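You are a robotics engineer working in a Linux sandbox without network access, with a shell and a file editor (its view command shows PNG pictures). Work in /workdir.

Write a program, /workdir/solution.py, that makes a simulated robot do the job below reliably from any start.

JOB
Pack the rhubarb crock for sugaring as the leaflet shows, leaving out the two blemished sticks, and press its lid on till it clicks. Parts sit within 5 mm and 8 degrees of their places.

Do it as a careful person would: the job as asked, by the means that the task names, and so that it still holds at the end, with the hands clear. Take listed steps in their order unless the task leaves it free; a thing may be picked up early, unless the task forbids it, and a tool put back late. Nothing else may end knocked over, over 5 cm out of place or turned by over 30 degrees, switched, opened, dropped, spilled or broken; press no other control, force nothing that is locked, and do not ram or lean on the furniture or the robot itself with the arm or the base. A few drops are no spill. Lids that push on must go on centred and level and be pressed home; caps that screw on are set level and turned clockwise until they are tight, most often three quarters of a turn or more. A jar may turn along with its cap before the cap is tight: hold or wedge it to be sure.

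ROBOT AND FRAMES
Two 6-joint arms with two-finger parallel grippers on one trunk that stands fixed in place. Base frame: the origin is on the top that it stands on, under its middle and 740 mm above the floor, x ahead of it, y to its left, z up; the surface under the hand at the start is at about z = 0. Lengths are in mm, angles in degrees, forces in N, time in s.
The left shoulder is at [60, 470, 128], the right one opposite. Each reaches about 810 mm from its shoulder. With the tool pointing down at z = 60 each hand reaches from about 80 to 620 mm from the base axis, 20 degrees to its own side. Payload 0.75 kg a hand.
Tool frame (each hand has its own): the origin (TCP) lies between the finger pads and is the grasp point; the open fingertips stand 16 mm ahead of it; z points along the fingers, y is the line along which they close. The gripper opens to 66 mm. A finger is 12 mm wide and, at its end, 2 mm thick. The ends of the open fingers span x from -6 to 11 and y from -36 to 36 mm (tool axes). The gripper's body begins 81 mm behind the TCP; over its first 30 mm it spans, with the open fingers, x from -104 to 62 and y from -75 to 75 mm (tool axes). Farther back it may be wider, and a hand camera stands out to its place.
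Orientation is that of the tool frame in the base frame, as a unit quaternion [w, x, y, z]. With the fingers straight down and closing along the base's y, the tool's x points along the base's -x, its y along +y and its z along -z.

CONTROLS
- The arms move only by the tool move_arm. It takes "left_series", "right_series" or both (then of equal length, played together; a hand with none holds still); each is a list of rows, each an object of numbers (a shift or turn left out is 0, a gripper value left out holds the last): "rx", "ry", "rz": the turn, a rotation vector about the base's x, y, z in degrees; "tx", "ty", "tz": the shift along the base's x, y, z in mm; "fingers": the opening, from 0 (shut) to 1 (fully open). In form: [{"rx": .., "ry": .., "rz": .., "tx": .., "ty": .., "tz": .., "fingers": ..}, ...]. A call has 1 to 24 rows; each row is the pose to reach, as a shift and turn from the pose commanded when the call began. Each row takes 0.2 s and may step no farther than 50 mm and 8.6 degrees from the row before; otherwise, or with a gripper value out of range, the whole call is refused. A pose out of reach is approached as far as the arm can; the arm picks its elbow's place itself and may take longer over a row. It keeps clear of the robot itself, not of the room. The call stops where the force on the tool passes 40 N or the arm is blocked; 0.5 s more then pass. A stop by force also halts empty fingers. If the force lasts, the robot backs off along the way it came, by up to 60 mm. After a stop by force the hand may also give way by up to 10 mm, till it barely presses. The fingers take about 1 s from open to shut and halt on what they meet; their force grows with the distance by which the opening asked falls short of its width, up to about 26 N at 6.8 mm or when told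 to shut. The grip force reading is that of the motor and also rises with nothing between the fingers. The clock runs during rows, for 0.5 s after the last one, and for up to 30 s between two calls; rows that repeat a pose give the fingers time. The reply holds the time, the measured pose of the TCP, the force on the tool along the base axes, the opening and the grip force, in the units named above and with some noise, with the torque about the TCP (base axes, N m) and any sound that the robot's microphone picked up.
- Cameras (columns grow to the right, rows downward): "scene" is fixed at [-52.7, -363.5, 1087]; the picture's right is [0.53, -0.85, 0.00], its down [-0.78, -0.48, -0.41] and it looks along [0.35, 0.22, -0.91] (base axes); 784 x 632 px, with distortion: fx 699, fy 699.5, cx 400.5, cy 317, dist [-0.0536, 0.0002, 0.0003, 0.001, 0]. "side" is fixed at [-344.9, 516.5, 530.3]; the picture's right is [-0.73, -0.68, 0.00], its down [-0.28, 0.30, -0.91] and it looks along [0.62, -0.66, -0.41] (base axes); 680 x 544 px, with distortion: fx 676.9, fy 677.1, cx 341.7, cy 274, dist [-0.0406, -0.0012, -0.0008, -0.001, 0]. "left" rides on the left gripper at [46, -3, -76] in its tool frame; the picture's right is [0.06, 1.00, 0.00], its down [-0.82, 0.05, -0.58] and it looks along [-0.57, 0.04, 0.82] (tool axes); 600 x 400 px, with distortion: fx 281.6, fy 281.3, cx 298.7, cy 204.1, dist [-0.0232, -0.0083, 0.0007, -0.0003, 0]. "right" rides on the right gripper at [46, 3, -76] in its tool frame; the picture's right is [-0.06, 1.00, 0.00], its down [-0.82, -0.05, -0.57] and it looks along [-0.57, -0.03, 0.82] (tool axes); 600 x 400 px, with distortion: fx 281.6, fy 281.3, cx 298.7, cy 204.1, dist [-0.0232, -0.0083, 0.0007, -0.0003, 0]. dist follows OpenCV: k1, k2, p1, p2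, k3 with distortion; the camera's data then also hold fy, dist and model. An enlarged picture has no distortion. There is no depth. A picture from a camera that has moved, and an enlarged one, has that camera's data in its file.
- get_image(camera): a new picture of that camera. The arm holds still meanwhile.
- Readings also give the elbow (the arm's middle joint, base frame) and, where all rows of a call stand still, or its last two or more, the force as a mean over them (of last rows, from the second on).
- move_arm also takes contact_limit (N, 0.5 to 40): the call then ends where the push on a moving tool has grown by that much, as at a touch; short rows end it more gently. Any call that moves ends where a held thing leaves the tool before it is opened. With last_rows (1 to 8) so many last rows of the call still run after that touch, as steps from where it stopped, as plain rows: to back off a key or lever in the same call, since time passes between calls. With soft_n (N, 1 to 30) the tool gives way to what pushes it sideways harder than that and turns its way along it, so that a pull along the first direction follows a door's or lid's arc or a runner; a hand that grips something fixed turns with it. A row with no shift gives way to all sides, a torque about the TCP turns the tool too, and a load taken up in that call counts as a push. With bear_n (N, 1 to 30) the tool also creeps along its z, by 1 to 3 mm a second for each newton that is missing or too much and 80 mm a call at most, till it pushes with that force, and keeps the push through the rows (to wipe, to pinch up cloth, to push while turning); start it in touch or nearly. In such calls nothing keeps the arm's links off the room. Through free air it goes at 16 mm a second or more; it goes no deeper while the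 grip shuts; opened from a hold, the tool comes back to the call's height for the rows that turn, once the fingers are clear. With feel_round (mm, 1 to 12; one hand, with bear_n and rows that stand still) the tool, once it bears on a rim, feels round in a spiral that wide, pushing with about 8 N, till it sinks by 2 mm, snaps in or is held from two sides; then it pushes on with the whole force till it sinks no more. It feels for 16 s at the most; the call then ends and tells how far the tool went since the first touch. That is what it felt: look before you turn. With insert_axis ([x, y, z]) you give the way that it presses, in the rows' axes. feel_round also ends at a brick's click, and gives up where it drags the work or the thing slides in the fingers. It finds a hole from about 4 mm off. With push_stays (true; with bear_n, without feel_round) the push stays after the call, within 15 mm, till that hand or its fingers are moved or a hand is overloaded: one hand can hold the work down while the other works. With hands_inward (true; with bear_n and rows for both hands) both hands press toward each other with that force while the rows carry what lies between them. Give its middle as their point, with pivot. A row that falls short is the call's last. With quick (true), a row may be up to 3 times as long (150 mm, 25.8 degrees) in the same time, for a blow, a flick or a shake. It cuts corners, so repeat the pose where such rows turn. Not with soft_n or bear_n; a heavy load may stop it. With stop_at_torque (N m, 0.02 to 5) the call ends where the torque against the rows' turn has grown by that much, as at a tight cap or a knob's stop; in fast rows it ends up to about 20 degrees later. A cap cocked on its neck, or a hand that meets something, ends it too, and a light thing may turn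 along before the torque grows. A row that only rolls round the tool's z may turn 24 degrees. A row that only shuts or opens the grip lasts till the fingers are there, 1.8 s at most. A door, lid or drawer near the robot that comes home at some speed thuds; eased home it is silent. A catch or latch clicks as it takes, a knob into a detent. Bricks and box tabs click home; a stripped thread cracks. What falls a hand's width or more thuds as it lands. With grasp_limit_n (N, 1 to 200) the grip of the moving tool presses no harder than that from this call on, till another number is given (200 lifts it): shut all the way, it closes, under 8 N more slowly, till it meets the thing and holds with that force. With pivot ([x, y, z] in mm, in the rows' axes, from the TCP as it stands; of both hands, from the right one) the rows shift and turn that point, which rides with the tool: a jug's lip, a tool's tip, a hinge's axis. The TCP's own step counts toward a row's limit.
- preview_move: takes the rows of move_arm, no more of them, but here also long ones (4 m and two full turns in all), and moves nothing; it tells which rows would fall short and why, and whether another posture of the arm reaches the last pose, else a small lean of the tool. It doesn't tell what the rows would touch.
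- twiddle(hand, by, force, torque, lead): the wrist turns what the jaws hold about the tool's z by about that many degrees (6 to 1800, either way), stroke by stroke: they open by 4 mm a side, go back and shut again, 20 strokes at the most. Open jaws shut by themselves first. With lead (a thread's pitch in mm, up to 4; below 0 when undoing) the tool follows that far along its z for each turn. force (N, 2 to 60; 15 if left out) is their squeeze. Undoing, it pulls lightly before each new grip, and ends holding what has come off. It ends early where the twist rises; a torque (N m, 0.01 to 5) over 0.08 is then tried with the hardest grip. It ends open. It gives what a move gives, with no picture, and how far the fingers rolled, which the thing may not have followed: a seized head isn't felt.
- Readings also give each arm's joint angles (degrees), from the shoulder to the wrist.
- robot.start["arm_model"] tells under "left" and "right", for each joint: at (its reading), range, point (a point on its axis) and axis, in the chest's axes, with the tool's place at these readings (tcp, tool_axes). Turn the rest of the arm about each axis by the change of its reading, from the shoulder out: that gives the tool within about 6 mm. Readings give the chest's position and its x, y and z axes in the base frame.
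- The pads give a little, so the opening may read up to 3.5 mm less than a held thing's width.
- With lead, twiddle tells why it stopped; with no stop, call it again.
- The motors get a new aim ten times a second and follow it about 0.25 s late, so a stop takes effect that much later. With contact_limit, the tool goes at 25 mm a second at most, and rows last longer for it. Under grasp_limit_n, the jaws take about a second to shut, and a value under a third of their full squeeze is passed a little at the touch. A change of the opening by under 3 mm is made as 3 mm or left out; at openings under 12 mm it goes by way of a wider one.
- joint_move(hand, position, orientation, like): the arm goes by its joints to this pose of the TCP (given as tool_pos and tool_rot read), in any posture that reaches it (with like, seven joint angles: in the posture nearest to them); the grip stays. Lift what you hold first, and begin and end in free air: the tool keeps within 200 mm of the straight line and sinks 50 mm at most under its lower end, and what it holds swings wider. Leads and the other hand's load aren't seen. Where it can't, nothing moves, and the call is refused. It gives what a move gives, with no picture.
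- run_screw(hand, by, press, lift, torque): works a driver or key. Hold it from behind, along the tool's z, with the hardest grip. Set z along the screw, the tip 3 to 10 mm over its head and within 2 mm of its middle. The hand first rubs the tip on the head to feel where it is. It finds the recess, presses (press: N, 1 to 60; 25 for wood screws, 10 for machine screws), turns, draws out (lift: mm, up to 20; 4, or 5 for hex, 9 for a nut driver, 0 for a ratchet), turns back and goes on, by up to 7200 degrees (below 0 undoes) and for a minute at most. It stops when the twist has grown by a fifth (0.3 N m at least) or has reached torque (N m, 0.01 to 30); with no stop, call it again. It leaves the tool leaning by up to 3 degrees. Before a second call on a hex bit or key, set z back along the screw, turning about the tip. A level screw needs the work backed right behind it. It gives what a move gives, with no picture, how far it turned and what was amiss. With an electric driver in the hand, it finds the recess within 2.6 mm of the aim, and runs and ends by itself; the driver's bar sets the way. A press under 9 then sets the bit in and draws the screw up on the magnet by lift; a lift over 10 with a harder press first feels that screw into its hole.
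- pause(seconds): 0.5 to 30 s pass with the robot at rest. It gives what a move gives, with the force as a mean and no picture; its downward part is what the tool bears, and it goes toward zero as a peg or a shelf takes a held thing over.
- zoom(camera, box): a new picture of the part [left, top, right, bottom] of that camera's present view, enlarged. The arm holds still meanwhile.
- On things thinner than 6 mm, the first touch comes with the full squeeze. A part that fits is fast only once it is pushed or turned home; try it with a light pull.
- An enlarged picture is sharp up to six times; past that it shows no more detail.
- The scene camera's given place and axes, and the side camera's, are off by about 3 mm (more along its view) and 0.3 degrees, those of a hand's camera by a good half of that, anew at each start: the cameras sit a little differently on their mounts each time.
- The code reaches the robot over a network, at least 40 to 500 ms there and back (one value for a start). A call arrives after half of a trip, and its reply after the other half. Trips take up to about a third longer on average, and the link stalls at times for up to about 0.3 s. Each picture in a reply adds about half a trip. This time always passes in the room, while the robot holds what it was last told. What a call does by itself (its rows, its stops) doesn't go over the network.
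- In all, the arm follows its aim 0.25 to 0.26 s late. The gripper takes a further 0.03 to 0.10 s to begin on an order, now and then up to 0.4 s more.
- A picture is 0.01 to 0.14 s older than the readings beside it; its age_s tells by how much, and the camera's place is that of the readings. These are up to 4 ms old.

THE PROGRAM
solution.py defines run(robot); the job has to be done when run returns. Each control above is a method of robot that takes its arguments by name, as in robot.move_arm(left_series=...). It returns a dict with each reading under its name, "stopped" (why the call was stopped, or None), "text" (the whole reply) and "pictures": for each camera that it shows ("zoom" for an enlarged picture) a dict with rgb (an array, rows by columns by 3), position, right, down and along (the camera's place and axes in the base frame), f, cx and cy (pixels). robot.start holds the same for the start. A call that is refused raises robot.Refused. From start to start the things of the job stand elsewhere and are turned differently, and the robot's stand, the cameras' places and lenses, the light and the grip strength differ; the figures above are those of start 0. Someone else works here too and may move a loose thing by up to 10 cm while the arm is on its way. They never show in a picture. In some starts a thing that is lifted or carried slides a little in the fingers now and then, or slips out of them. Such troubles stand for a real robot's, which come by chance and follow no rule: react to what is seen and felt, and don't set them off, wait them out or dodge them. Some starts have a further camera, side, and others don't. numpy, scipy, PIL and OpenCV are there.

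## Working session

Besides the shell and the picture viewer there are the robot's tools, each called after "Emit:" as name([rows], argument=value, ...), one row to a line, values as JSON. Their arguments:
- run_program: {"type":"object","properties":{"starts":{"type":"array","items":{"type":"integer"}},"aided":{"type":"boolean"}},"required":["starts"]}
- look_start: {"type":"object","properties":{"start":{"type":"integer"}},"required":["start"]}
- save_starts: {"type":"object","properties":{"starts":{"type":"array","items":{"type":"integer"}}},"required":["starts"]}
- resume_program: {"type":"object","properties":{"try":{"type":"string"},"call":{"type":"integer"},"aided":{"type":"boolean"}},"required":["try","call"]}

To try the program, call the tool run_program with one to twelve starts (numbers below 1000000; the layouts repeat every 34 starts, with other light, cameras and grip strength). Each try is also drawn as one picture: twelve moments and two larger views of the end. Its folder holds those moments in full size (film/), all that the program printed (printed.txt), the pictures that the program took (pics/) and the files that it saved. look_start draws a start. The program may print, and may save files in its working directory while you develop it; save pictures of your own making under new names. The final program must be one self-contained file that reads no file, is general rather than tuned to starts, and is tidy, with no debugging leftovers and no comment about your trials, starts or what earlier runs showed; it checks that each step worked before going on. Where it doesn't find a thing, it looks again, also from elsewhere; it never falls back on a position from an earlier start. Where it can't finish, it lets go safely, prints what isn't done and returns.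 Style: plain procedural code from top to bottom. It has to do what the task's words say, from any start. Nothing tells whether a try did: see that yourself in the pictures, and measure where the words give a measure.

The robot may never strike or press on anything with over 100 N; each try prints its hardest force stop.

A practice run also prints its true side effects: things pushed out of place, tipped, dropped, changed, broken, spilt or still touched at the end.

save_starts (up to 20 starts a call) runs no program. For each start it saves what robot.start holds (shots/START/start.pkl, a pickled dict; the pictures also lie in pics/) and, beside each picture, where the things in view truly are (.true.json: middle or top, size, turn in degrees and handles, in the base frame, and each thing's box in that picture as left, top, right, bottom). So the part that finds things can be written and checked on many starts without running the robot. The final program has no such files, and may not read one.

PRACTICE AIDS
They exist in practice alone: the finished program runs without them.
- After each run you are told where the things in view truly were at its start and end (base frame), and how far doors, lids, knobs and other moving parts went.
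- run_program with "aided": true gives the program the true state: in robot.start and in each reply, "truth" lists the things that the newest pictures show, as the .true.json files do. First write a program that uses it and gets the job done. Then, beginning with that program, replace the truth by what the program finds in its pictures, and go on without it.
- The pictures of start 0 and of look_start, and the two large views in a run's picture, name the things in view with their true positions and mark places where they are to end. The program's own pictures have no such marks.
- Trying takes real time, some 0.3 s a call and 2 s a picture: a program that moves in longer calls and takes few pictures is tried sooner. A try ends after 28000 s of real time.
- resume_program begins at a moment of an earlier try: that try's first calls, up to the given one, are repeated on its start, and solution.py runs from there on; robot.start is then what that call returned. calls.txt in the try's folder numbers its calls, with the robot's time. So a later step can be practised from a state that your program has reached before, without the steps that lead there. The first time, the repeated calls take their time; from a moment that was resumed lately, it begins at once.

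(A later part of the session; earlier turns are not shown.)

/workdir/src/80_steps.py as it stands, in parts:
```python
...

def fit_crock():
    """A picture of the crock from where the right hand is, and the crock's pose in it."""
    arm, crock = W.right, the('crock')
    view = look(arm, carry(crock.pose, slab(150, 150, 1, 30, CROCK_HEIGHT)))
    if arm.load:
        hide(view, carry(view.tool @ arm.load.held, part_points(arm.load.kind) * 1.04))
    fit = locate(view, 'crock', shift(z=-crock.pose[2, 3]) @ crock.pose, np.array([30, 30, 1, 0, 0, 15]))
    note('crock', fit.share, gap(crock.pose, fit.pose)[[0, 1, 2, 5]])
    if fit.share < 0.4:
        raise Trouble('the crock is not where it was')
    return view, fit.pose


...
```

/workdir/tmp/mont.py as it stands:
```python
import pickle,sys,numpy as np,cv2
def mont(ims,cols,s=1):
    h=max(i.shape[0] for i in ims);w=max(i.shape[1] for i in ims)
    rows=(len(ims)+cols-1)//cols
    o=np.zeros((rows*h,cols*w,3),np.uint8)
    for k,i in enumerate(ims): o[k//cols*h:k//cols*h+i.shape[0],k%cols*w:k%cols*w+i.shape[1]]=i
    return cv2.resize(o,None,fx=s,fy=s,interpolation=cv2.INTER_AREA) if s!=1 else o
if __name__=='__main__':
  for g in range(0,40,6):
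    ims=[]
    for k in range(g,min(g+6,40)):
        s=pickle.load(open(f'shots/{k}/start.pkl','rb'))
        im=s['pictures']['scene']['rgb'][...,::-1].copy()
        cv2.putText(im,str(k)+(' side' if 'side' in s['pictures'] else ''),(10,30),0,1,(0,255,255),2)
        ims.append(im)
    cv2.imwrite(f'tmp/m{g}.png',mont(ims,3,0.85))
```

```bash
cd /workdir/tmp; python3 chk.py 014; cd ..; grep "TROUBLE\|PUSH\|NO FREE" runs/014*/dev.txt | cut -c10-; grep "descend" runs/014*/dev.txt | grep -v "descend None" | cut -c10-170 | head -30; grep "stick left\|stick right None\|stick right turn\|held.* \(180\|90\)$" runs/014_start202/dev.txt
```

```text
start171 OK  gr1.0/0 1.7/1 2.5/0 2.6/1 1.6/0 2.1/1 0.8/1 1.4/0 1.4/2 we1.4/0 li0.0/0 drift 0 | troubles 0 push 0 stops 3 calls 495
start174 OK  gr1.0/0 1.5/0 1.3/0 2.7/0 0.9/0 2.3/0 0.7/0 2.1/3 1.9/1 we1.0/0 li0.0/0 drift 0 | troubles 1 push 0 stops 2 calls 489
start181 OK  gr1.4/0 0.7/0 1.8/2 2.9/0 0.7/2 2.3/0 2.7/0 0.7/1 1.5/0 we1.4/0 li0.0/0 drift 0 | troubles 4 push 0 stops 9 calls 609
start182 OK  gr3.0/1 3.1/0 3.9/1 0.3/1 1.7/0 2.3/1 2.5/2 2.7/3 3.7/0 we4.0/0 li0.0/1 drift 3 | troubles 1 push 0 stops 0 calls 479
start187 OK  gr0.0/0 2.9/1 1.0/2 2.9/0 0.5/0 1.5/0 2.5/0 1.9/1 2.6/2 we0.0/0 li0.0/0 drift 0 | troubles 0 push 0 stops 0 calls 525
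start197 OK  gr2.2/0 0.6/0 0.5/2 0.7/0 3.5/1 3.5/0 3.8/1 2.7/1 1.9/1 we1.4/0 li0.0/0 drift 1 | troubles 0 push 0 stops 2 calls 454
start198 OK  gr2.0/0 2.3/0 1.7/1 4.4/0 0.7/1 1.1/1 0.8/0 2.3/0 1.9/1 we2.0/0 li0.0/0 drift 1 | troubles 2 push 0 stops 1 calls 479
start200 OK  gr1.4/0 1.5/0 1.5/1 2.5/0 0.6/0 0.7/0 1.9/0 1.7/1 1.5/2 we1.4/0 li0.0/0 drift 0 | troubles 0 push 0 stops 1 calls 478
start202 OK  gr2.2/0 3.6/2 2.9/1 1.6/0 2.0/0 2.0/0 1.1/0 2.9/1 4.6/0 we3.2/0 li0.0/0 drift 0 | troubles 1 push 0 stops 0 calls 568
start223 OK  gr0.0/1 0.7/1 1.0/1 0.6/1 2.7/0 2.4/3 3.6/0 2.4/1 1.4/0 we1.0/0 li0.0/0 drift 1 | troubles 0 push 0 stops 0 calls 460
start174/dev.txt:360 TROUBLE the hand did not get down to the stick
start181/dev.txt:32 TROUBLE the grid did not go down into its place
start181/dev.txt:59 TROUBLE the grid did not go down into its place
start181/dev.txt:83 TROUBLE the grid did not go down into its place
start181/dev.txt:97 TROUBLE the grid is not where it was
start182/dev.txt:378 TROUBLE the stick is not where it was
start198/dev.txt:218 TROUBLE the stick does not lie in the hand as it should
start198/dev.txt:450 TROUBLE the right arm was stopped on its way (stopped in row 1 (right hand): the held thing left the tool; the commanded pose is now the measured one)
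start202/dev.txt:504 TROUBLE the weight did not go down into its place
start171/dev.txt:150 descend stopped in row 3 (right hand): the force on the tool changed [-1.1  1.8 -7.2 -0.   0.   0.1] [-2.8, -1.9, 0.6] 37.6
start171/dev.txt:151 descend stopped in row 2 (right hand): the force on the tool changed [-2.2  0.3 -7.7 -0.5  0.5  0.1] [-1.3, -1.7, 2.0] 38.0
start171/dev.txt:246 descend stopped in row 1 (left hand): the force on the tool changed  [ -3.6  -0.5 -19.3   0.1   0.   -0. ] [5.3, -5.1, 0.5] 38.0
start174/dev.txt:359 descend stopped in row 3 (left hand): the force on the tool changed  [ -0.4   1.3 -14.2   0.1   0.2   0.4] [-0.2, 1.6, 2.2] 37.7
start174/dev.txt:360 descend stopped in row 2 (left hand): the force on the tool changed  [ -0.6   1.4 -14.1   0.1   0.3   0.9] [-2.4, 2.7, 5.4] 37.7
start181/dev.txt:31 descend stopped in row 3 (right hand): the force on the tool changed [  3.    0.5 -25.5   0.5  -0.2  -0.3] [-2.8, -3.9, -5.7] 9.0
start181/dev.txt:32 descend stopped in row 2 (right hand): the force on the tool changed [  1.2   1.7 -24.6   0.5  -0.2  -0. ] [-8.6, -11.1, -4.5] 9.0
start181/dev.txt:58 descend stopped in row 3 (right hand): the force on the tool changed [  0.3  -1.  -23.9   0.6  -0.5  -0.4] [1.5, 1.9, -1.8] 9.0
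start181/dev.txt:59 descend stopped in row 2 (right hand): the force on the tool changed [  0.9  -0.2 -23.7   0.4  -0.3  -0.2] [-10.3, -12.6, -3.9] 9.0
start181/dev.txt:82 descend stopped in row 3 (right hand): the force on the tool changed [  0.9  -1.6 -25.6   0.2  -0.3  -0.1] [-5.9, -7.3, -4.2] 9.0
start181/dev.txt:83 descend stopped in row 4 (right hand): the force on the tool changed [  1.1  -0.8 -11.7   0.5  -0.4  -0. ] [-0.3, 0.2, -3.3] 9.0
start181/dev.txt:119 descend stopped in row 4 (right hand): the force on the tool changed [  1.   -0.8 -20.9   0.1  -0.2  -0.1] [3.4, 3.5, 0.8] 9.0
start181/dev.txt:294 descend stopped in row 1 (left hand): the force on the tool changed  [-0.1  0.1 -2.1  0.   0.   0. ] [4.0, -4.4, 0.0] 37.9
start181/dev.txt:593 descend stopped in row 3 (right hand): the force on the tool changed [  0.   -1.5 -27.6   0.1  -0.   -0.1] [6.3, 9.8, 2.1] 28.6
start197/dev.txt:333 descend stopped in row 1 (left hand): the force on the tool changed  [  7.2  -0.2 -13.6  -0.6  -0.4  -0.3] [9.3, -9.5, 1.1] 37.8
start197/dev.txt:334 descend stopped in row 3 (left hand): the force on the tool changed  [ 1.1 -1.6 -2.  -0.3 -0.2 -0.2] [4.6, -3.7, -1.1] 37.8
start200/dev.txt:240 descend stopped in row 4 (left hand): the force on the tool changed  [ 0.9 -1.2 -0.  -0.1 -0.1 -0.1] [0.5, 0.4, 1.7] 37.9
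130 stick left None [305.7  91.5  17.  179.5   0. ] 0.49
140 stick left None [305.7  91.5  17.  179.5   0. ] 0.49
187 stick left None [472.1 147.1  17.    0.    0. ] 1.2
241 stick left None [438.9 192.3  17.  176.9   0. ] 0.37
287 stick left None [327.  222.2  17.  148.1   0. ] 0.26
358 stick left None [446.5 267.4   9.  178.1   0. ] 0.33
376 held [13.1 -0.2  1.7 -0.9  3.5] 180
381 stick right turn [260.   0.  17. -90.   0.] 0.87
395 held [ 29.1   0.3 -14.9   1.2  28. ] 180
438 stick left None [106.  192.3   9.   95.7   0. ] 0.22
```

View /workdir/runs/014_start202/film.png

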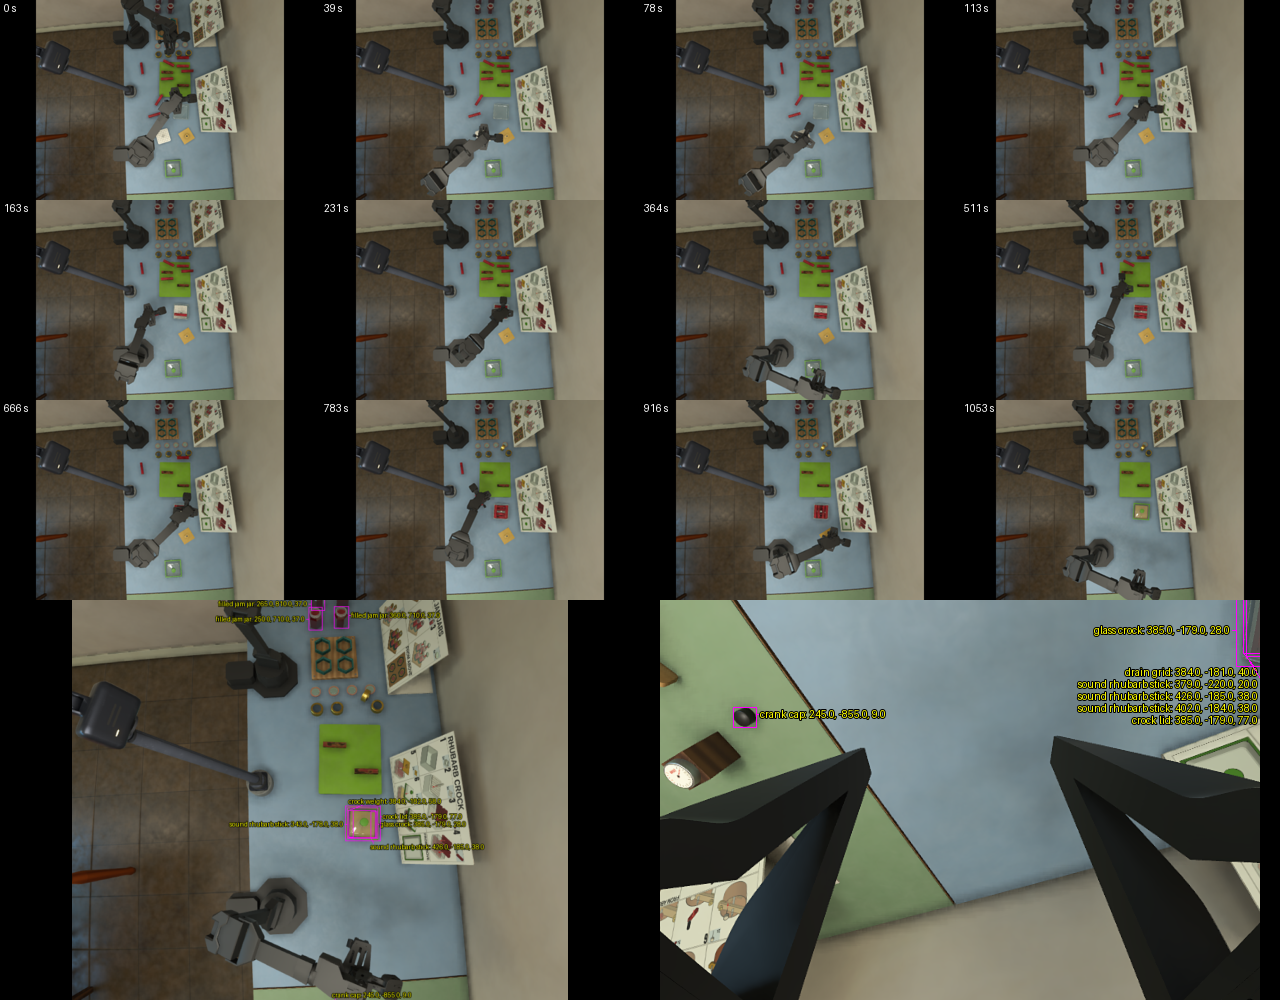

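```bash
cd /workdir; p(){ echo "-- $1"; awk -v a=$2 -v b=$3 '$1>=a && $1<=b' runs/014_start$1/dev.txt | grep -v "TRUE\|crock 0\| top " | cut -c1-150; }; p 202 358 376; p 202 496 506; p 198 200 219; p 198 438 452; p 182 368 379; p 174 350 361; p 171 140 158; cd tmp; python3 - <<'EOF'
from off import *
ims=[]
for d,cs in (('202',(358,376)),('198',(200,219)),('182',(370,379)),('174',(350,361)),('171',(140,158))):
    D=pickle.load(open('/workdir/runs/014_start%s/log.pkl'%d,'rb'))
    for q in D['views']:
        if cs[0]<q['call']<=cs[1] and q['arm'] and 'fit_crock' not in q['where']:
            im=cv2.convertScaleAbs(cv2.imdecode(q['jpg'],1),alpha=1.3); cv2.putText(im,d+' '+str(q['call']),(5,22),0,0.8,(0,255,255),2); ims.append(im)
cv2.imwrite('a.png',mont(ims,4,.8))
EOF
```

```text
-- 202
358 covered 40 1.0 0.15559438
358 covered 26 0.81 2.6620755
358 covered -40 1.0 0.18629281
358 covered -26 0.81 2.023505
358 STEP layer 2 (1, -18.2, 46.5)
358 stick left None [446.5 267.4   9.  178.1   0. ] 0.33
361 refit stick 0.54 [-4.4 -1.8  1.2  0.   1.2  0.2] -0.31
365 refit stick 0.58 [ 0.8  0.2 -3.6 -0.1 -4.3 -0.1] -0.59
368 descend None [-5.2  4.5 -5.3  0.8  1.4  1.1] [4.7, -3.2, 14.7] 37.2
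373 grip [-1.5  1.6 -1.1  0.4  0.   0.1] [2.7, -2.1, -2.1]
376 load stick 0.87 [-0.2 -0.2  3.6  0.   3.3 -0.9] 180 19.8
376 held [13.1 -0.2  1.7 -0.9  3.5] 180
-- 202
496 load weight 0.97 [-0.4 -0.2  0.2 -0.4 -0.4  0. ] 0 26.9
498 load weight 0.98 [ 0.4  0.1  2.3 -3.7  3.1  0.4] 0 26.9
499 descend None [-0.9  2.1 -0.6  0.4  0.  -0.1] [10.3, 8.3, -1.6] 26.9
501 descend None [-0.2 -0.6  0.2 -0.1 -0.1 -0.2] [-0.2, 2.0, 2.4] 26.9
502 descend None [ 0.2 -1.1 -0.4 -0.   0.  -0.2] [1.2, 0.2, 4.3] 26.9
503 descend None [ 0.1 -1.2 -3.  -0.3  0.5  0.3] [0.1, 2.6, 10.1] 26.9
504 descend None [-0.1 -1.3 -2.9 -0.3  0.5  0.1] [-7.6, -5.1, 4.7] 27.1
504 TROUBLE the weight did not go down into its place
-- 198
204 descend None [ 0.2  0.1  0.1 -0.1  0.  -0.1] [2.1, 0.8, 4.0] 18.9
205 release [ 0.1  0.4 -0.   0.  -0.1 -0.1] 18.9
209 covered -20.83 1.0 0.13098902
209 STEP layer 2 (1, 20.5, 36.0)
209 stick right None [ 266.1 -118.8    9.     5.3    0. ] 8.36
211 refit stick 0.53 [ 0.3 -3.5 -0.9  0.  -0.3 -0.2] nan
213 refit stick 0.46 [ 1.   0.6 -1.3  0.  -0.3 -0.1] nan
215 descend None [ 0.7 -0.2 -0.   0.1 -0.1 -0.1] [-2.2, -6.2, 2.3] 37.8
215 grip [ 0.7 -0.2 -0.   0.1 -0.1 -0.1] [-2.2, -6.2, 2.3]
218 load stick 0.29 [ 4.5 -2.2 -3.4  0.1 -3.1  0.1] 0 21.4
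218 TROUBLE the stick does not lie in the hand as it should
-- 198
440 refit lid 0.96 [ 0.6  3.7 -0.1  0.   0.   0.1] 
444 refit lid 0.95 [-0.1 -0.   0.6  0.   0.  -0. ] 
446 descend None [ 0.6  0.4  1.1  0.  -0.4 -0.1] [1.3, -0.2, 4.8] 50.0
446 grip [ 0.6  0.4  1.1  0.  -0.4 -0.1] [1.3, -0.2, 4.8]
449 load lid 0.46 [ 6.7 -0.2 -6.1  1.3 -2.3 -0.5] 0 29.4
450 TROUBLE the right arm was stopped on its way (stopped in row 1 (right hand): the held thing left the tool; the commanded pose is now the measured 
-- 182
369 descend None [ 0.8  1.  -0.2  0.3  0.  -0. ] [0.8, 1.1, 4.2] 18.7
370 release [ 0.3  0.5 -0.1 -0.1  0.5  0. ] 18.7
374 covered -18.96 1.0 0.14862257
374 STEP layer 2 (1, 18.2, 46.5)
374 stick left None [414.8 159.6   9.    4.7   0. ] 6.11
378 refit stick 0.45 [-3.2  6.7 -0.2 -0.2  3.7 -3.5] 1.92
378 TROUBLE the stick is not where it was
-- 174
351 covered 40 1.0 0.14308089
351 covered 26 0.8 3.4121447
351 covered -40 1.0 0.15954582
351 covered -26 0.81 2.4880428
351 STEP layer 2 (1, -18.2, 46.5)
351 stick left None [259.1 289.2   9.  172.2   0. ] 0.38
354 refit stick 0.67 [ 1.2 -2.3 -3.  -0.5 -3.3 -0.1] 1.23
357 refit stick 0.6 [ 0.3 -0.2 -1.4 -0.3 -2.4  0.2] 1.37
359 descend stopped in row 3 (left hand): the force on the tool changed  [ -0.4   1.3 -14.2   0.1   0.2   0.4] [-0.2, 1.6, 2.2] 37.7
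360 descend stopped in row 2 (left hand): the force on the tool changed  [ -0.6   1.4 -14.1   0.1   0.3   0.9] [-2.4, 2.7, 5.4] 37.7
360 TROUBLE the hand did not get down to the stick
-- 171
140 pushed [ 0.4 -0.7 -0.5 -0.   0.2  0.2]
144 covered 40 1.0 0.1508033
144 covered 26 0.0 0.93733674
144 covered -40 1.0 0.15333372
144 covered -26 0.0 1.018298
144 STEP layer 1 (0, -18.2, 28.5)
144 stick right None [458.8 -21.1   9.   92.    0. ] 2.15
146 refit stick 0.75 [ 2.8 -4.2 -2.7  0.9  0.  -0.4] 1.57
148 refit stick 0.73 [ 0.1  0.3 -1.1  0.9  0.  -0. ] 1.8
150 descend stopped in row 3 (right hand): the force on the tool changed [-1.1  1.8 -7.2 -0.   0.   0.1] [-2.8, -1.9, 0.6] 37.6
151 descend stopped in row 2 (right hand): the force on the tool changed [-2.2  0.3 -7.7 -0.5  0.5  0.1] [-1.3, -1.7, 2.0] 38.0
153 grip [ 0.1  0.3  1.7  0.1 -0.1  0.1] [-1.9, -1.3, 1.0]
156 load stick 0.85 [-0.3 -0.2  2.   0.   1.9  0.1] 0 18.8
156 held [15.  -0.2 -3.   0.1  9.8] 0
```

View /workdir/tmp/a.png

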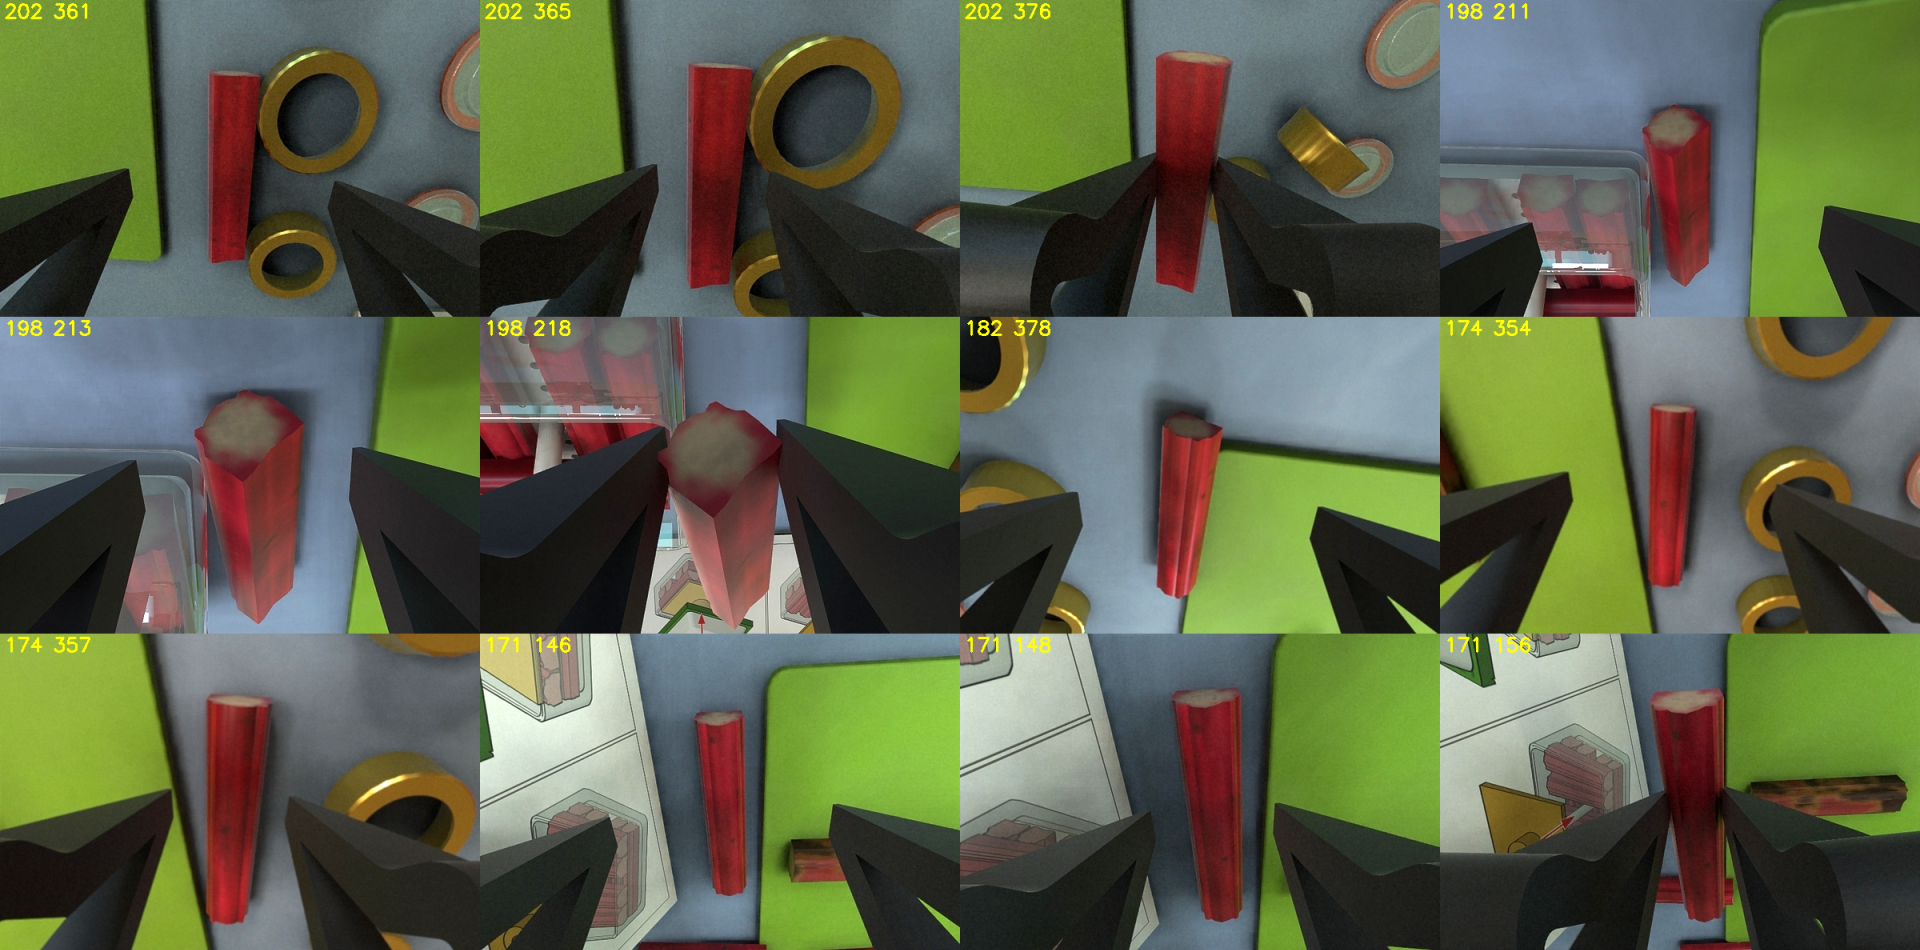

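```bash
cd /workdir && wc -l src/*.py && cat mk.sh && cat src/10_head.py src/20_geom.py src/30_arm.py src/40_motion.py
```

```text
   55 src/10_head.py
   78 src/20_geom.py
   91 src/30_arm.py
  122 src/40_motion.py
  319 src/50_pics.py
  103 src/55_body.py
  176 src/60_plan.py
  198 src/70_find.py
  467 src/80_steps.py
   55 src/90_run.py
 1664 total
#!/bin/sh
cd /workdir; cat src/*.py "$@" > solution.py; python3 -m py_compile solution.py
"""Packs the rhubarb crock: drain grid, two crossed layers of four sound sticks, weight, lid.

Lengths are in mm and angles in degrees. Poses are 4 x 4 matrices in the base frame. The
pose of a part lies at the middle of its underside, that of a stick at its very middle.
The arms' readings are off by several mm and degrees, so each arm's errors are first fitted
to pictures from its hand camera.
"""
from functools import lru_cache
from itertools import product
from types import SimpleNamespace

import cv2
import numpy as np
from scipy.optimize import least_squares
from scipy.spatial.transform import Rotation
from scipy.stats import siegelslopes

# Parts.
CROCK_WIDTH, CROCK_HEIGHT, CROCK_FLOOR = 113.0, 56.0, 5.0
GRID_WIDTH, GRID_THICK, GRID_PITCH, STEM_TOP, STEM_RADIUS = 99.0, 6.0, 13.0, 70.0, 5.0
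STICK_LENGTH, STICK_WIDTH, STICK_HEIGHT = 97.0, 21.0, 18.0
WEIGHT_WIDTH, WEIGHT_THICK, HUB_TOP, HUB_RADIUS = 94.0, 4.0, 21.0, 14.0
LID_WIDTH, LID_SKIRT, KNOB_TOP, KNOB_RADIUS = 121.0, 12.0, 58.0, 15.0
BOARD_LENGTH, BOARD_WIDTH, BOARD_THICK = 290.0, 250.0, 8.0
STEM_SHOULDER, KNOB_FOOT, LID_OVERLAP = 66.0, 46.5, 8.0

# Things as prisms: length, width, corner radius and height.
STEM = (2 * STEM_RADIUS, 2 * STEM_RADIUS, STEM_RADIUS, CROCK_FLOOR + STEM_TOP)
PRISMS = {'crock': [(CROCK_WIDTH, CROCK_WIDTH, 9, CROCK_HEIGHT), STEM],
          'grid': [(GRID_WIDTH, GRID_WIDTH, 9, GRID_THICK), STEM],
          'weight': [(WEIGHT_WIDTH, WEIGHT_WIDTH, 1, WEIGHT_THICK), (2 * HUB_RADIUS, 2 * HUB_RADIUS, HUB_RADIUS, HUB_TOP)],
          'lid': [(LID_WIDTH, LID_WIDTH, 1, LID_SKIRT), (112, 112, 10, KNOB_FOOT),
                  (2 * KNOB_RADIUS, 2 * KNOB_RADIUS, KNOB_RADIUS, KNOB_TOP)],
          'board': [(BOARD_LENGTH, BOARD_WIDTH, 12, BOARD_THICK)],
          'stick': [(STICK_LENGTH, STICK_WIDTH, 1, STICK_HEIGHT / 2)],
          'blemished': [(STICK_LENGTH, STICK_WIDTH, 1, STICK_HEIGHT / 2)],
          'leaflet': [(20, 430, 1, 310)]}
FIXTURES = {'mast foot': [(100, 100, 50, 92)], 'mast': [(44, 44, 22, 700)],
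            'arm foot': [(205, 205, 90, 30), (130, 130, 65, 190)]}
PRISMS.update(FIXTURES)

# Robot.
FULL_OPENING, TIP = 66.0, 16.0
DOWN = np.diag([-1.0, 1.0, -1.0, 1.0])
JOINT_LOW = np.array([-170.0, -98.0, 14.0, -100.0, 8.0, -167.0])
JOINT_HIGH = np.array([170.0, 66.0, 168.0, 100.0, 121.0, 167.0])

# What is known of the robot and the bench; run() fills it in.
W = SimpleNamespace()


class Trouble(Exception):
    """A step that did not work."""


# ---------------------------------------------------------------- geometry

def frame(rot=None, pos=(0, 0, 0)):
    pose = np.eye(4)
    if rot is not None:
        pose[:3, :3] = rot
    pose[:3, 3] = pos
    return pose


def shift(x=0.0, y=0.0, z=0.0):
    return frame(None, (x, y, z))


def turn(x=0.0, y=0.0, z=0.0):
    """The turn by a rotation vector."""
    return frame(cv2.Rodrigues(np.radians(np.array([x, y, z], float)))[0])


def upright(x, y, z, yaw):
    return shift(x, y, z) @ turn(z=yaw)


def inverse(pose):
    return frame(pose[:3, :3].T, -pose[:3, :3].T @ pose[:3, 3])


def carry(pose, points):
    return np.asarray(points, float) @ pose[:3, :3].T + pose[:3, 3]


def nudged(pose, step):
    """The pose, shifted by step[:3] and turned on the spot by step[3:], in base axes."""
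    return frame(turn(*step[3:])[:3, :3] @ pose[:3, :3], pose[:3, 3] + step[:3])


def gap(start, end):
    """The step that nudges start to end."""
    rot = Rotation.from_matrix(end[:3, :3] @ start[:3, :3].T).as_rotvec(degrees=True)
    return np.r_[end[:3, 3] - start[:3, 3], rot]


def yaw_of(pose):
    return np.degrees(np.arctan2(pose[1, 0], pose[0, 0]))


def tilt_of(pose):
    return np.degrees(np.arccos(min(1.0, abs(pose[2, 2]))))


def wrap(angle, period=360.0):
    return (angle + period / 2) % period - period / 2


def aligned(pose, like, period=90.0):
    """Of a symmetrical part's like poses, the one that is turned most like the other pose."""
    return pose @ turn(z=period * round((yaw_of(like) - yaw_of(pose)) / period))


def apart(a, b):
    """The level distance between two poses."""
    return np.linalg.norm(a[:2, 3] - b[:2, 3])


def outline(length, width, radius, z, steps=5):
    """The corners of a level, rounded rectangle, anticlockwise."""
    points = []
    for k, (sx, sy) in enumerate(((1, 1), (-1, 1), (-1, -1), (1, -1))):
        for a in np.radians(90 * k + np.linspace(0, 90, steps)):
            points.append((sx * (length / 2 - radius) + radius * np.cos(a),
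                           sy * (width / 2 - radius) + radius * np.sin(a), z))
    return np.array(points)


def slab(length, width, radius, low, high):
    return np.vstack([outline(length, width, radius, low), outline(length, width, radius, high)])


# ---------------------------------------------------------------- arm model

# How far the true arm may differ from its model: six joint zeros, the sag of three joints
# (degrees per N m), the shoulder's place and tilt, two link lengths, the hand's place on
# the wrist, and the camera's place and turn on the hand.
ERROR_SPREAD = np.r_[1.0, 1.0, 1.0, 2.0, 2.0, 4.0, 0.1, 0.15, 0.4, 4.0, 4.0, 3.0, 0.3, 0.3,
                     1.5, 1.5, 1.5, 1.5, 2.5, 1.2, 1.2, 1.2, 0.15, 0.15, 0.15]
NO_ERROR = np.zeros(len(ERROR_SPREAD))


def new_arm(name):
    start = W.robot.start
    model = start['arm_model'][name]
    shoulder, elbow, wrist = (np.array(model['point'][k]) for k in (1, 3, 5))
    side = np.sign(model['axis'][0][2])
    upper = elbow - shoulder
    outward = np.radians(side * model['at'][0])
    lean = np.degrees(np.arctan2(upper[:2] @ (np.cos(outward), np.sin(outward)), upper[2]))
    arm = SimpleNamespace(
        name=name, shoulder=shoulder + start['chest position'], bend=lean - model['at'][1],
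        upper=np.linalg.norm(upper), fore=np.linalg.norm(wrist - elbow),
        hand=np.linalg.norm(np.array(model['tcp']) - wrist),
        error=NO_ERROR.copy(), lag=np.zeros(6), sightings=[], load=None)
    arm.mount = inverse(read_pose(arm)) @ camera_pose(start['pictures'][name])
    return arm


def read_pose(arm):
    w, x, y, z = W.reply[arm.name + '_tool_rot']
    return frame(Rotation.from_quat([x, y, z, w]).as_matrix(), W.reply[arm.name + '_tool_pos'])


def sagged(arm, joints, rates):
    """The joints, with shoulder, elbow and wrist turned by so many degrees per N m of the arm's weight."""
    levers = np.sin(np.radians([joints[1] + arm.bend, joints[1] + joints[2], joints[1] + joints[2] + joints[4]]))
    shoulder, elbow, wrist = rates * (np.array([[5.4, 3.2, 0.7], [0, 3.2, 0.7], [0, 0, 0.7]]) @ levers)
    return joints + (0, shoulder, elbow, 0, wrist, 0)


def tool_at(arm, joints, error=NO_ERROR):
    """Forward kinematics, with the arm's errors if they are given."""
    q = sagged(arm, joints, error[6:9]) + error[:6]
    return (shift(*(arm.shoulder + error[9:12])) @ turn(*error[12:14]) @ turn(z=q[0])
            @ turn(y=q[1] + arm.bend) @ shift(z=arm.upper + error[14])
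            @ turn(y=q[2] - arm.bend) @ shift(z=arm.fore + error[15])
            @ turn(z=q[3]) @ turn(y=q[4]) @ turn(z=q[5])
            @ shift(error[16], error[17], arm.hand + error[18]))


def joints_for(arm, pose):
    """Inverse kinematics, elbow up; out of reach the elbow comes out straight."""
    x, y, z = pose[:3, 3] - arm.hand * pose[:3, 2] - arm.shoulder
    out = np.hypot(x, y)
    cosine = (out ** 2 + z ** 2 - arm.upper ** 2 - arm.fore ** 2) / (2 * arm.upper * arm.fore)
    fold = np.arccos(np.clip(cosine, -1, 1))
    rise = np.arctan2(out, z) - np.arctan2(arm.fore * np.sin(fold), arm.upper + arm.fore * np.cos(fold))
    waist, rise, fold = np.degrees([np.arctan2(y, x), rise, fold])
    r = (turn(z=waist) @ turn(y=rise + fold)).T @ pose
    wrist = np.degrees([np.arctan2(r[1, 2], r[0, 2]), np.arccos(np.clip(r[2, 2], -1, 1)),
                        np.arctan2(r[2, 1], -r[2, 0])])
    return np.r_[waist, rise - arm.bend, fold + arm.bend, wrist]


def true_of(arm, reading):
    return tool_at(arm, joints_for(arm, reading), arm.error)


def tool_pose(arm):
    return true_of(arm, read_pose(arm))


def reading_for(arm, pose):
    """What the arm reads when its tool truly is at the pose."""
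    reading = pose
    for _ in range(3):
        joints = joints_for(arm, reading)
        reading = pose @ inverse(tool_at(arm, joints, arm.error)) @ tool_at(arm, joints)
    return reading


def joint_room(arm, pose):
    """Degrees left to the nearest joint limit; below zero the pose is out of reach."""
    joints = joints_for(arm, pose) - arm.error[:6]
    low = JOINT_LOW + [0, 0, arm.bend, 0, 0, 0]
    return min((joints - low).min(), (JOINT_HIGH - joints).min())


def camera_mount(arm, error):
    return nudged(arm.mount, error[19:25])


# ---------------------------------------------------------------- motion

# Each joint lags its aim by this many degrees for friction; three also sag under it, in degrees per N m.
JOINT_PLAY = np.array([0.17, 0.74, 0.42, 0.1, 0.19, 0.12])
JOINT_SAG = np.array([0.16, 0.15, 0.3])
ROW_KEYS = ('tx', 'ty', 'tz', 'rx', 'ry', 'rz')


def lean_of(pose):
    """The level rotation vector that takes a tool pointing down to the pose's direction."""
    axis = np.cross([0, 0, -1], pose[:3, 2])
    size = np.linalg.norm(axis)
    return axis * np.degrees(np.arctan2(size, -pose[2, 2])) / max(size, 1e-9)


def polar(arm, pose):
    """Bearing, radius and height round the shoulder, the lean, and the roll from the bearing."""
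    x, y = pose[:2, 3] - arm.shoulder[:2]
    bearing, lean = np.degrees(np.arctan2(y, x)), lean_of(pose)
    roll = wrap(yaw_of(turn(*-lean) @ pose @ DOWN) - bearing)
    return np.r_[bearing, np.hypot(x, y), pose[2, 3], lean[:2], roll]


def from_polar(arm, p):
    place = arm.shoulder[:2] + p[1] * np.array([np.cos(np.radians(p[0])), np.sin(np.radians(p[0]))])
    return shift(*place, p[2]) @ turn(p[3], p[4]) @ turn(z=p[0] + p[5]) @ DOWN


def line(start, end, stride=20.0):
    """Poses along a straight line."""
    step = gap(start, end)
    count = int(max(1, np.ceil(np.linalg.norm(step[:3]) / stride), np.ceil(np.linalg.norm(step[3:]) / 5)))
    return [nudged(start, step * (k + 1) / count) for k in range(count)]


def arc(arm, start, end):
    """Poses round the shoulder, easing in and out; the wrist never rolls through its stop."""
    a, b = polar(arm, start), polar(arm, end)
    shift_mm = np.linalg.norm([np.radians(b[0] - a[0]) * max(a[1], b[1]), b[1] - a[1], b[2] - a[2]])
    turn_deg = np.linalg.norm([b[3] - a[3], b[4] - a[4], b[0] + b[5] - a[0] - a[5]])
    count = int(max(2, np.ceil(shift_mm / 34) + 2, np.ceil(turn_deg / 6.5) + 2))
    speed = np.minimum(np.minimum(np.arange(count), np.arange(count)[::-1]) + 1, 3)
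    return [from_polar(arm, a + (b - a) * s) for s in np.cumsum(speed) / speed.sum()]


def aim_for(arm, joints):
    """The pose to command for the joints to be drawn to these angles."""
    return tool_at(arm, sagged(arm, joints, -JOINT_SAG))


def send(arm, steps, opening=None, **options):
    fingers = {} if opening is None else {'fingers': min(opening / FULL_OPENING, 1.0)}
    rows = [dict(zip(ROW_KEYS, map(float, step)), **fingers) for step in steps]
    W.reply = W.robot.move_arm(**{arm.name + '_series': rows}, **options)
    return W.reply['stopped']


def follow(arm, poses, opening=None, **options):
    """Moves the tool through true poses, taking up the joints' play. Returns why it stopped."""
    for first in range(0, len(poses), 24):
        start = before = joints_for(arm, read_pose(arm))
        aim, lag, steps = aim_for(arm, start + arm.lag), arm.lag, []
        for pose in poses[first:first + 24]:
            joints = joints_for(arm, reading_for(arm, pose))
            moves = np.abs(joints - before) > 0.04
            lag, before = np.where(moves, np.sign(joints - before) * JOINT_PLAY, lag), np.where(moves, joints, before)
            steps.append(gap(aim, aim_for(arm, joints + lag)))
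        stopped = send(arm, steps, opening, **options)
        missed = joints - joints_for(arm, read_pose(arm))
        arm.lag = np.zeros(6) if stopped else np.clip(lag + missed * np.where(before == start, 1, 0.5), -2, 2)
        if stopped:
            return stopped
    return None


def presses(arm):
    """Whether the hand bears down on something, by more than the joints' friction can feign."""
    return W.reply[arm.name + '_force'][2] > 11


def settle(arm, goal, within, tries=8):
    """Corrects the tool's pose until it is at the goal, each time with as few joints as will do."""
    weights = 1 / (within * np.array([1, 1, 2, 1.2, 1.2, 1.8]))
    for attempt in range(tries + 1):
        joints, here = joints_for(arm, read_pose(arm)), tool_pose(arm)
        miss = gap(here, goal) * weights
        if np.linalg.norm(miss) < 1:
            return True
        slopes = np.array([gap(here, tool_at(arm, joints + step, arm.error)) * weights for step in np.eye(6)]).T
        steps = [np.linalg.lstsq(slopes * used, miss, rcond=1e-3)[0] for used in product((0, 1), repeat=6)]
        step = min(steps, key=lambda step: ((slopes @ step - miss) ** 2).sum() + JOINT_PLAY @ (np.abs(step) > 1e-6))
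        if attempt == tries or follow(arm, line(here, tool_at(arm, joints + step, arm.error))) or presses(arm):
            return False


def slide(arm, goal, stride=20.0, opening=None, **options):
    return follow(arm, line(tool_pose(arm), goal, stride), opening, **options)


def descend(arm, goal, stride=6.0):
    """Goes down to the goal with care. False if something holds the hand up before it gets there."""
    for _ in range(2):
        stopped = slide(arm, goal, stride, contact_limit=16)
        note('descend', stopped and stopped[:60], gap(tool_pose(arm), goal), W.reply[arm.name + '_force'], width(arm))
        if gap(goal, tool_pose(arm))[2] < 2.5:
            return True
        if presses(arm):
            break
    return False


def width(arm):
    return W.reply[arm.name + '_width']


def set_fingers(arm, opening, **options):
    """Works the fingers, with the joints' aim taken back so that the arm does not creep."""
    joints = joints_for(arm, read_pose(arm))
    send(arm, [gap(aim_for(arm, joints + arm.lag), aim_for(arm, joints))], opening, **options)
    arm.lag = joints - joints_for(arm, read_pose(arm))
```

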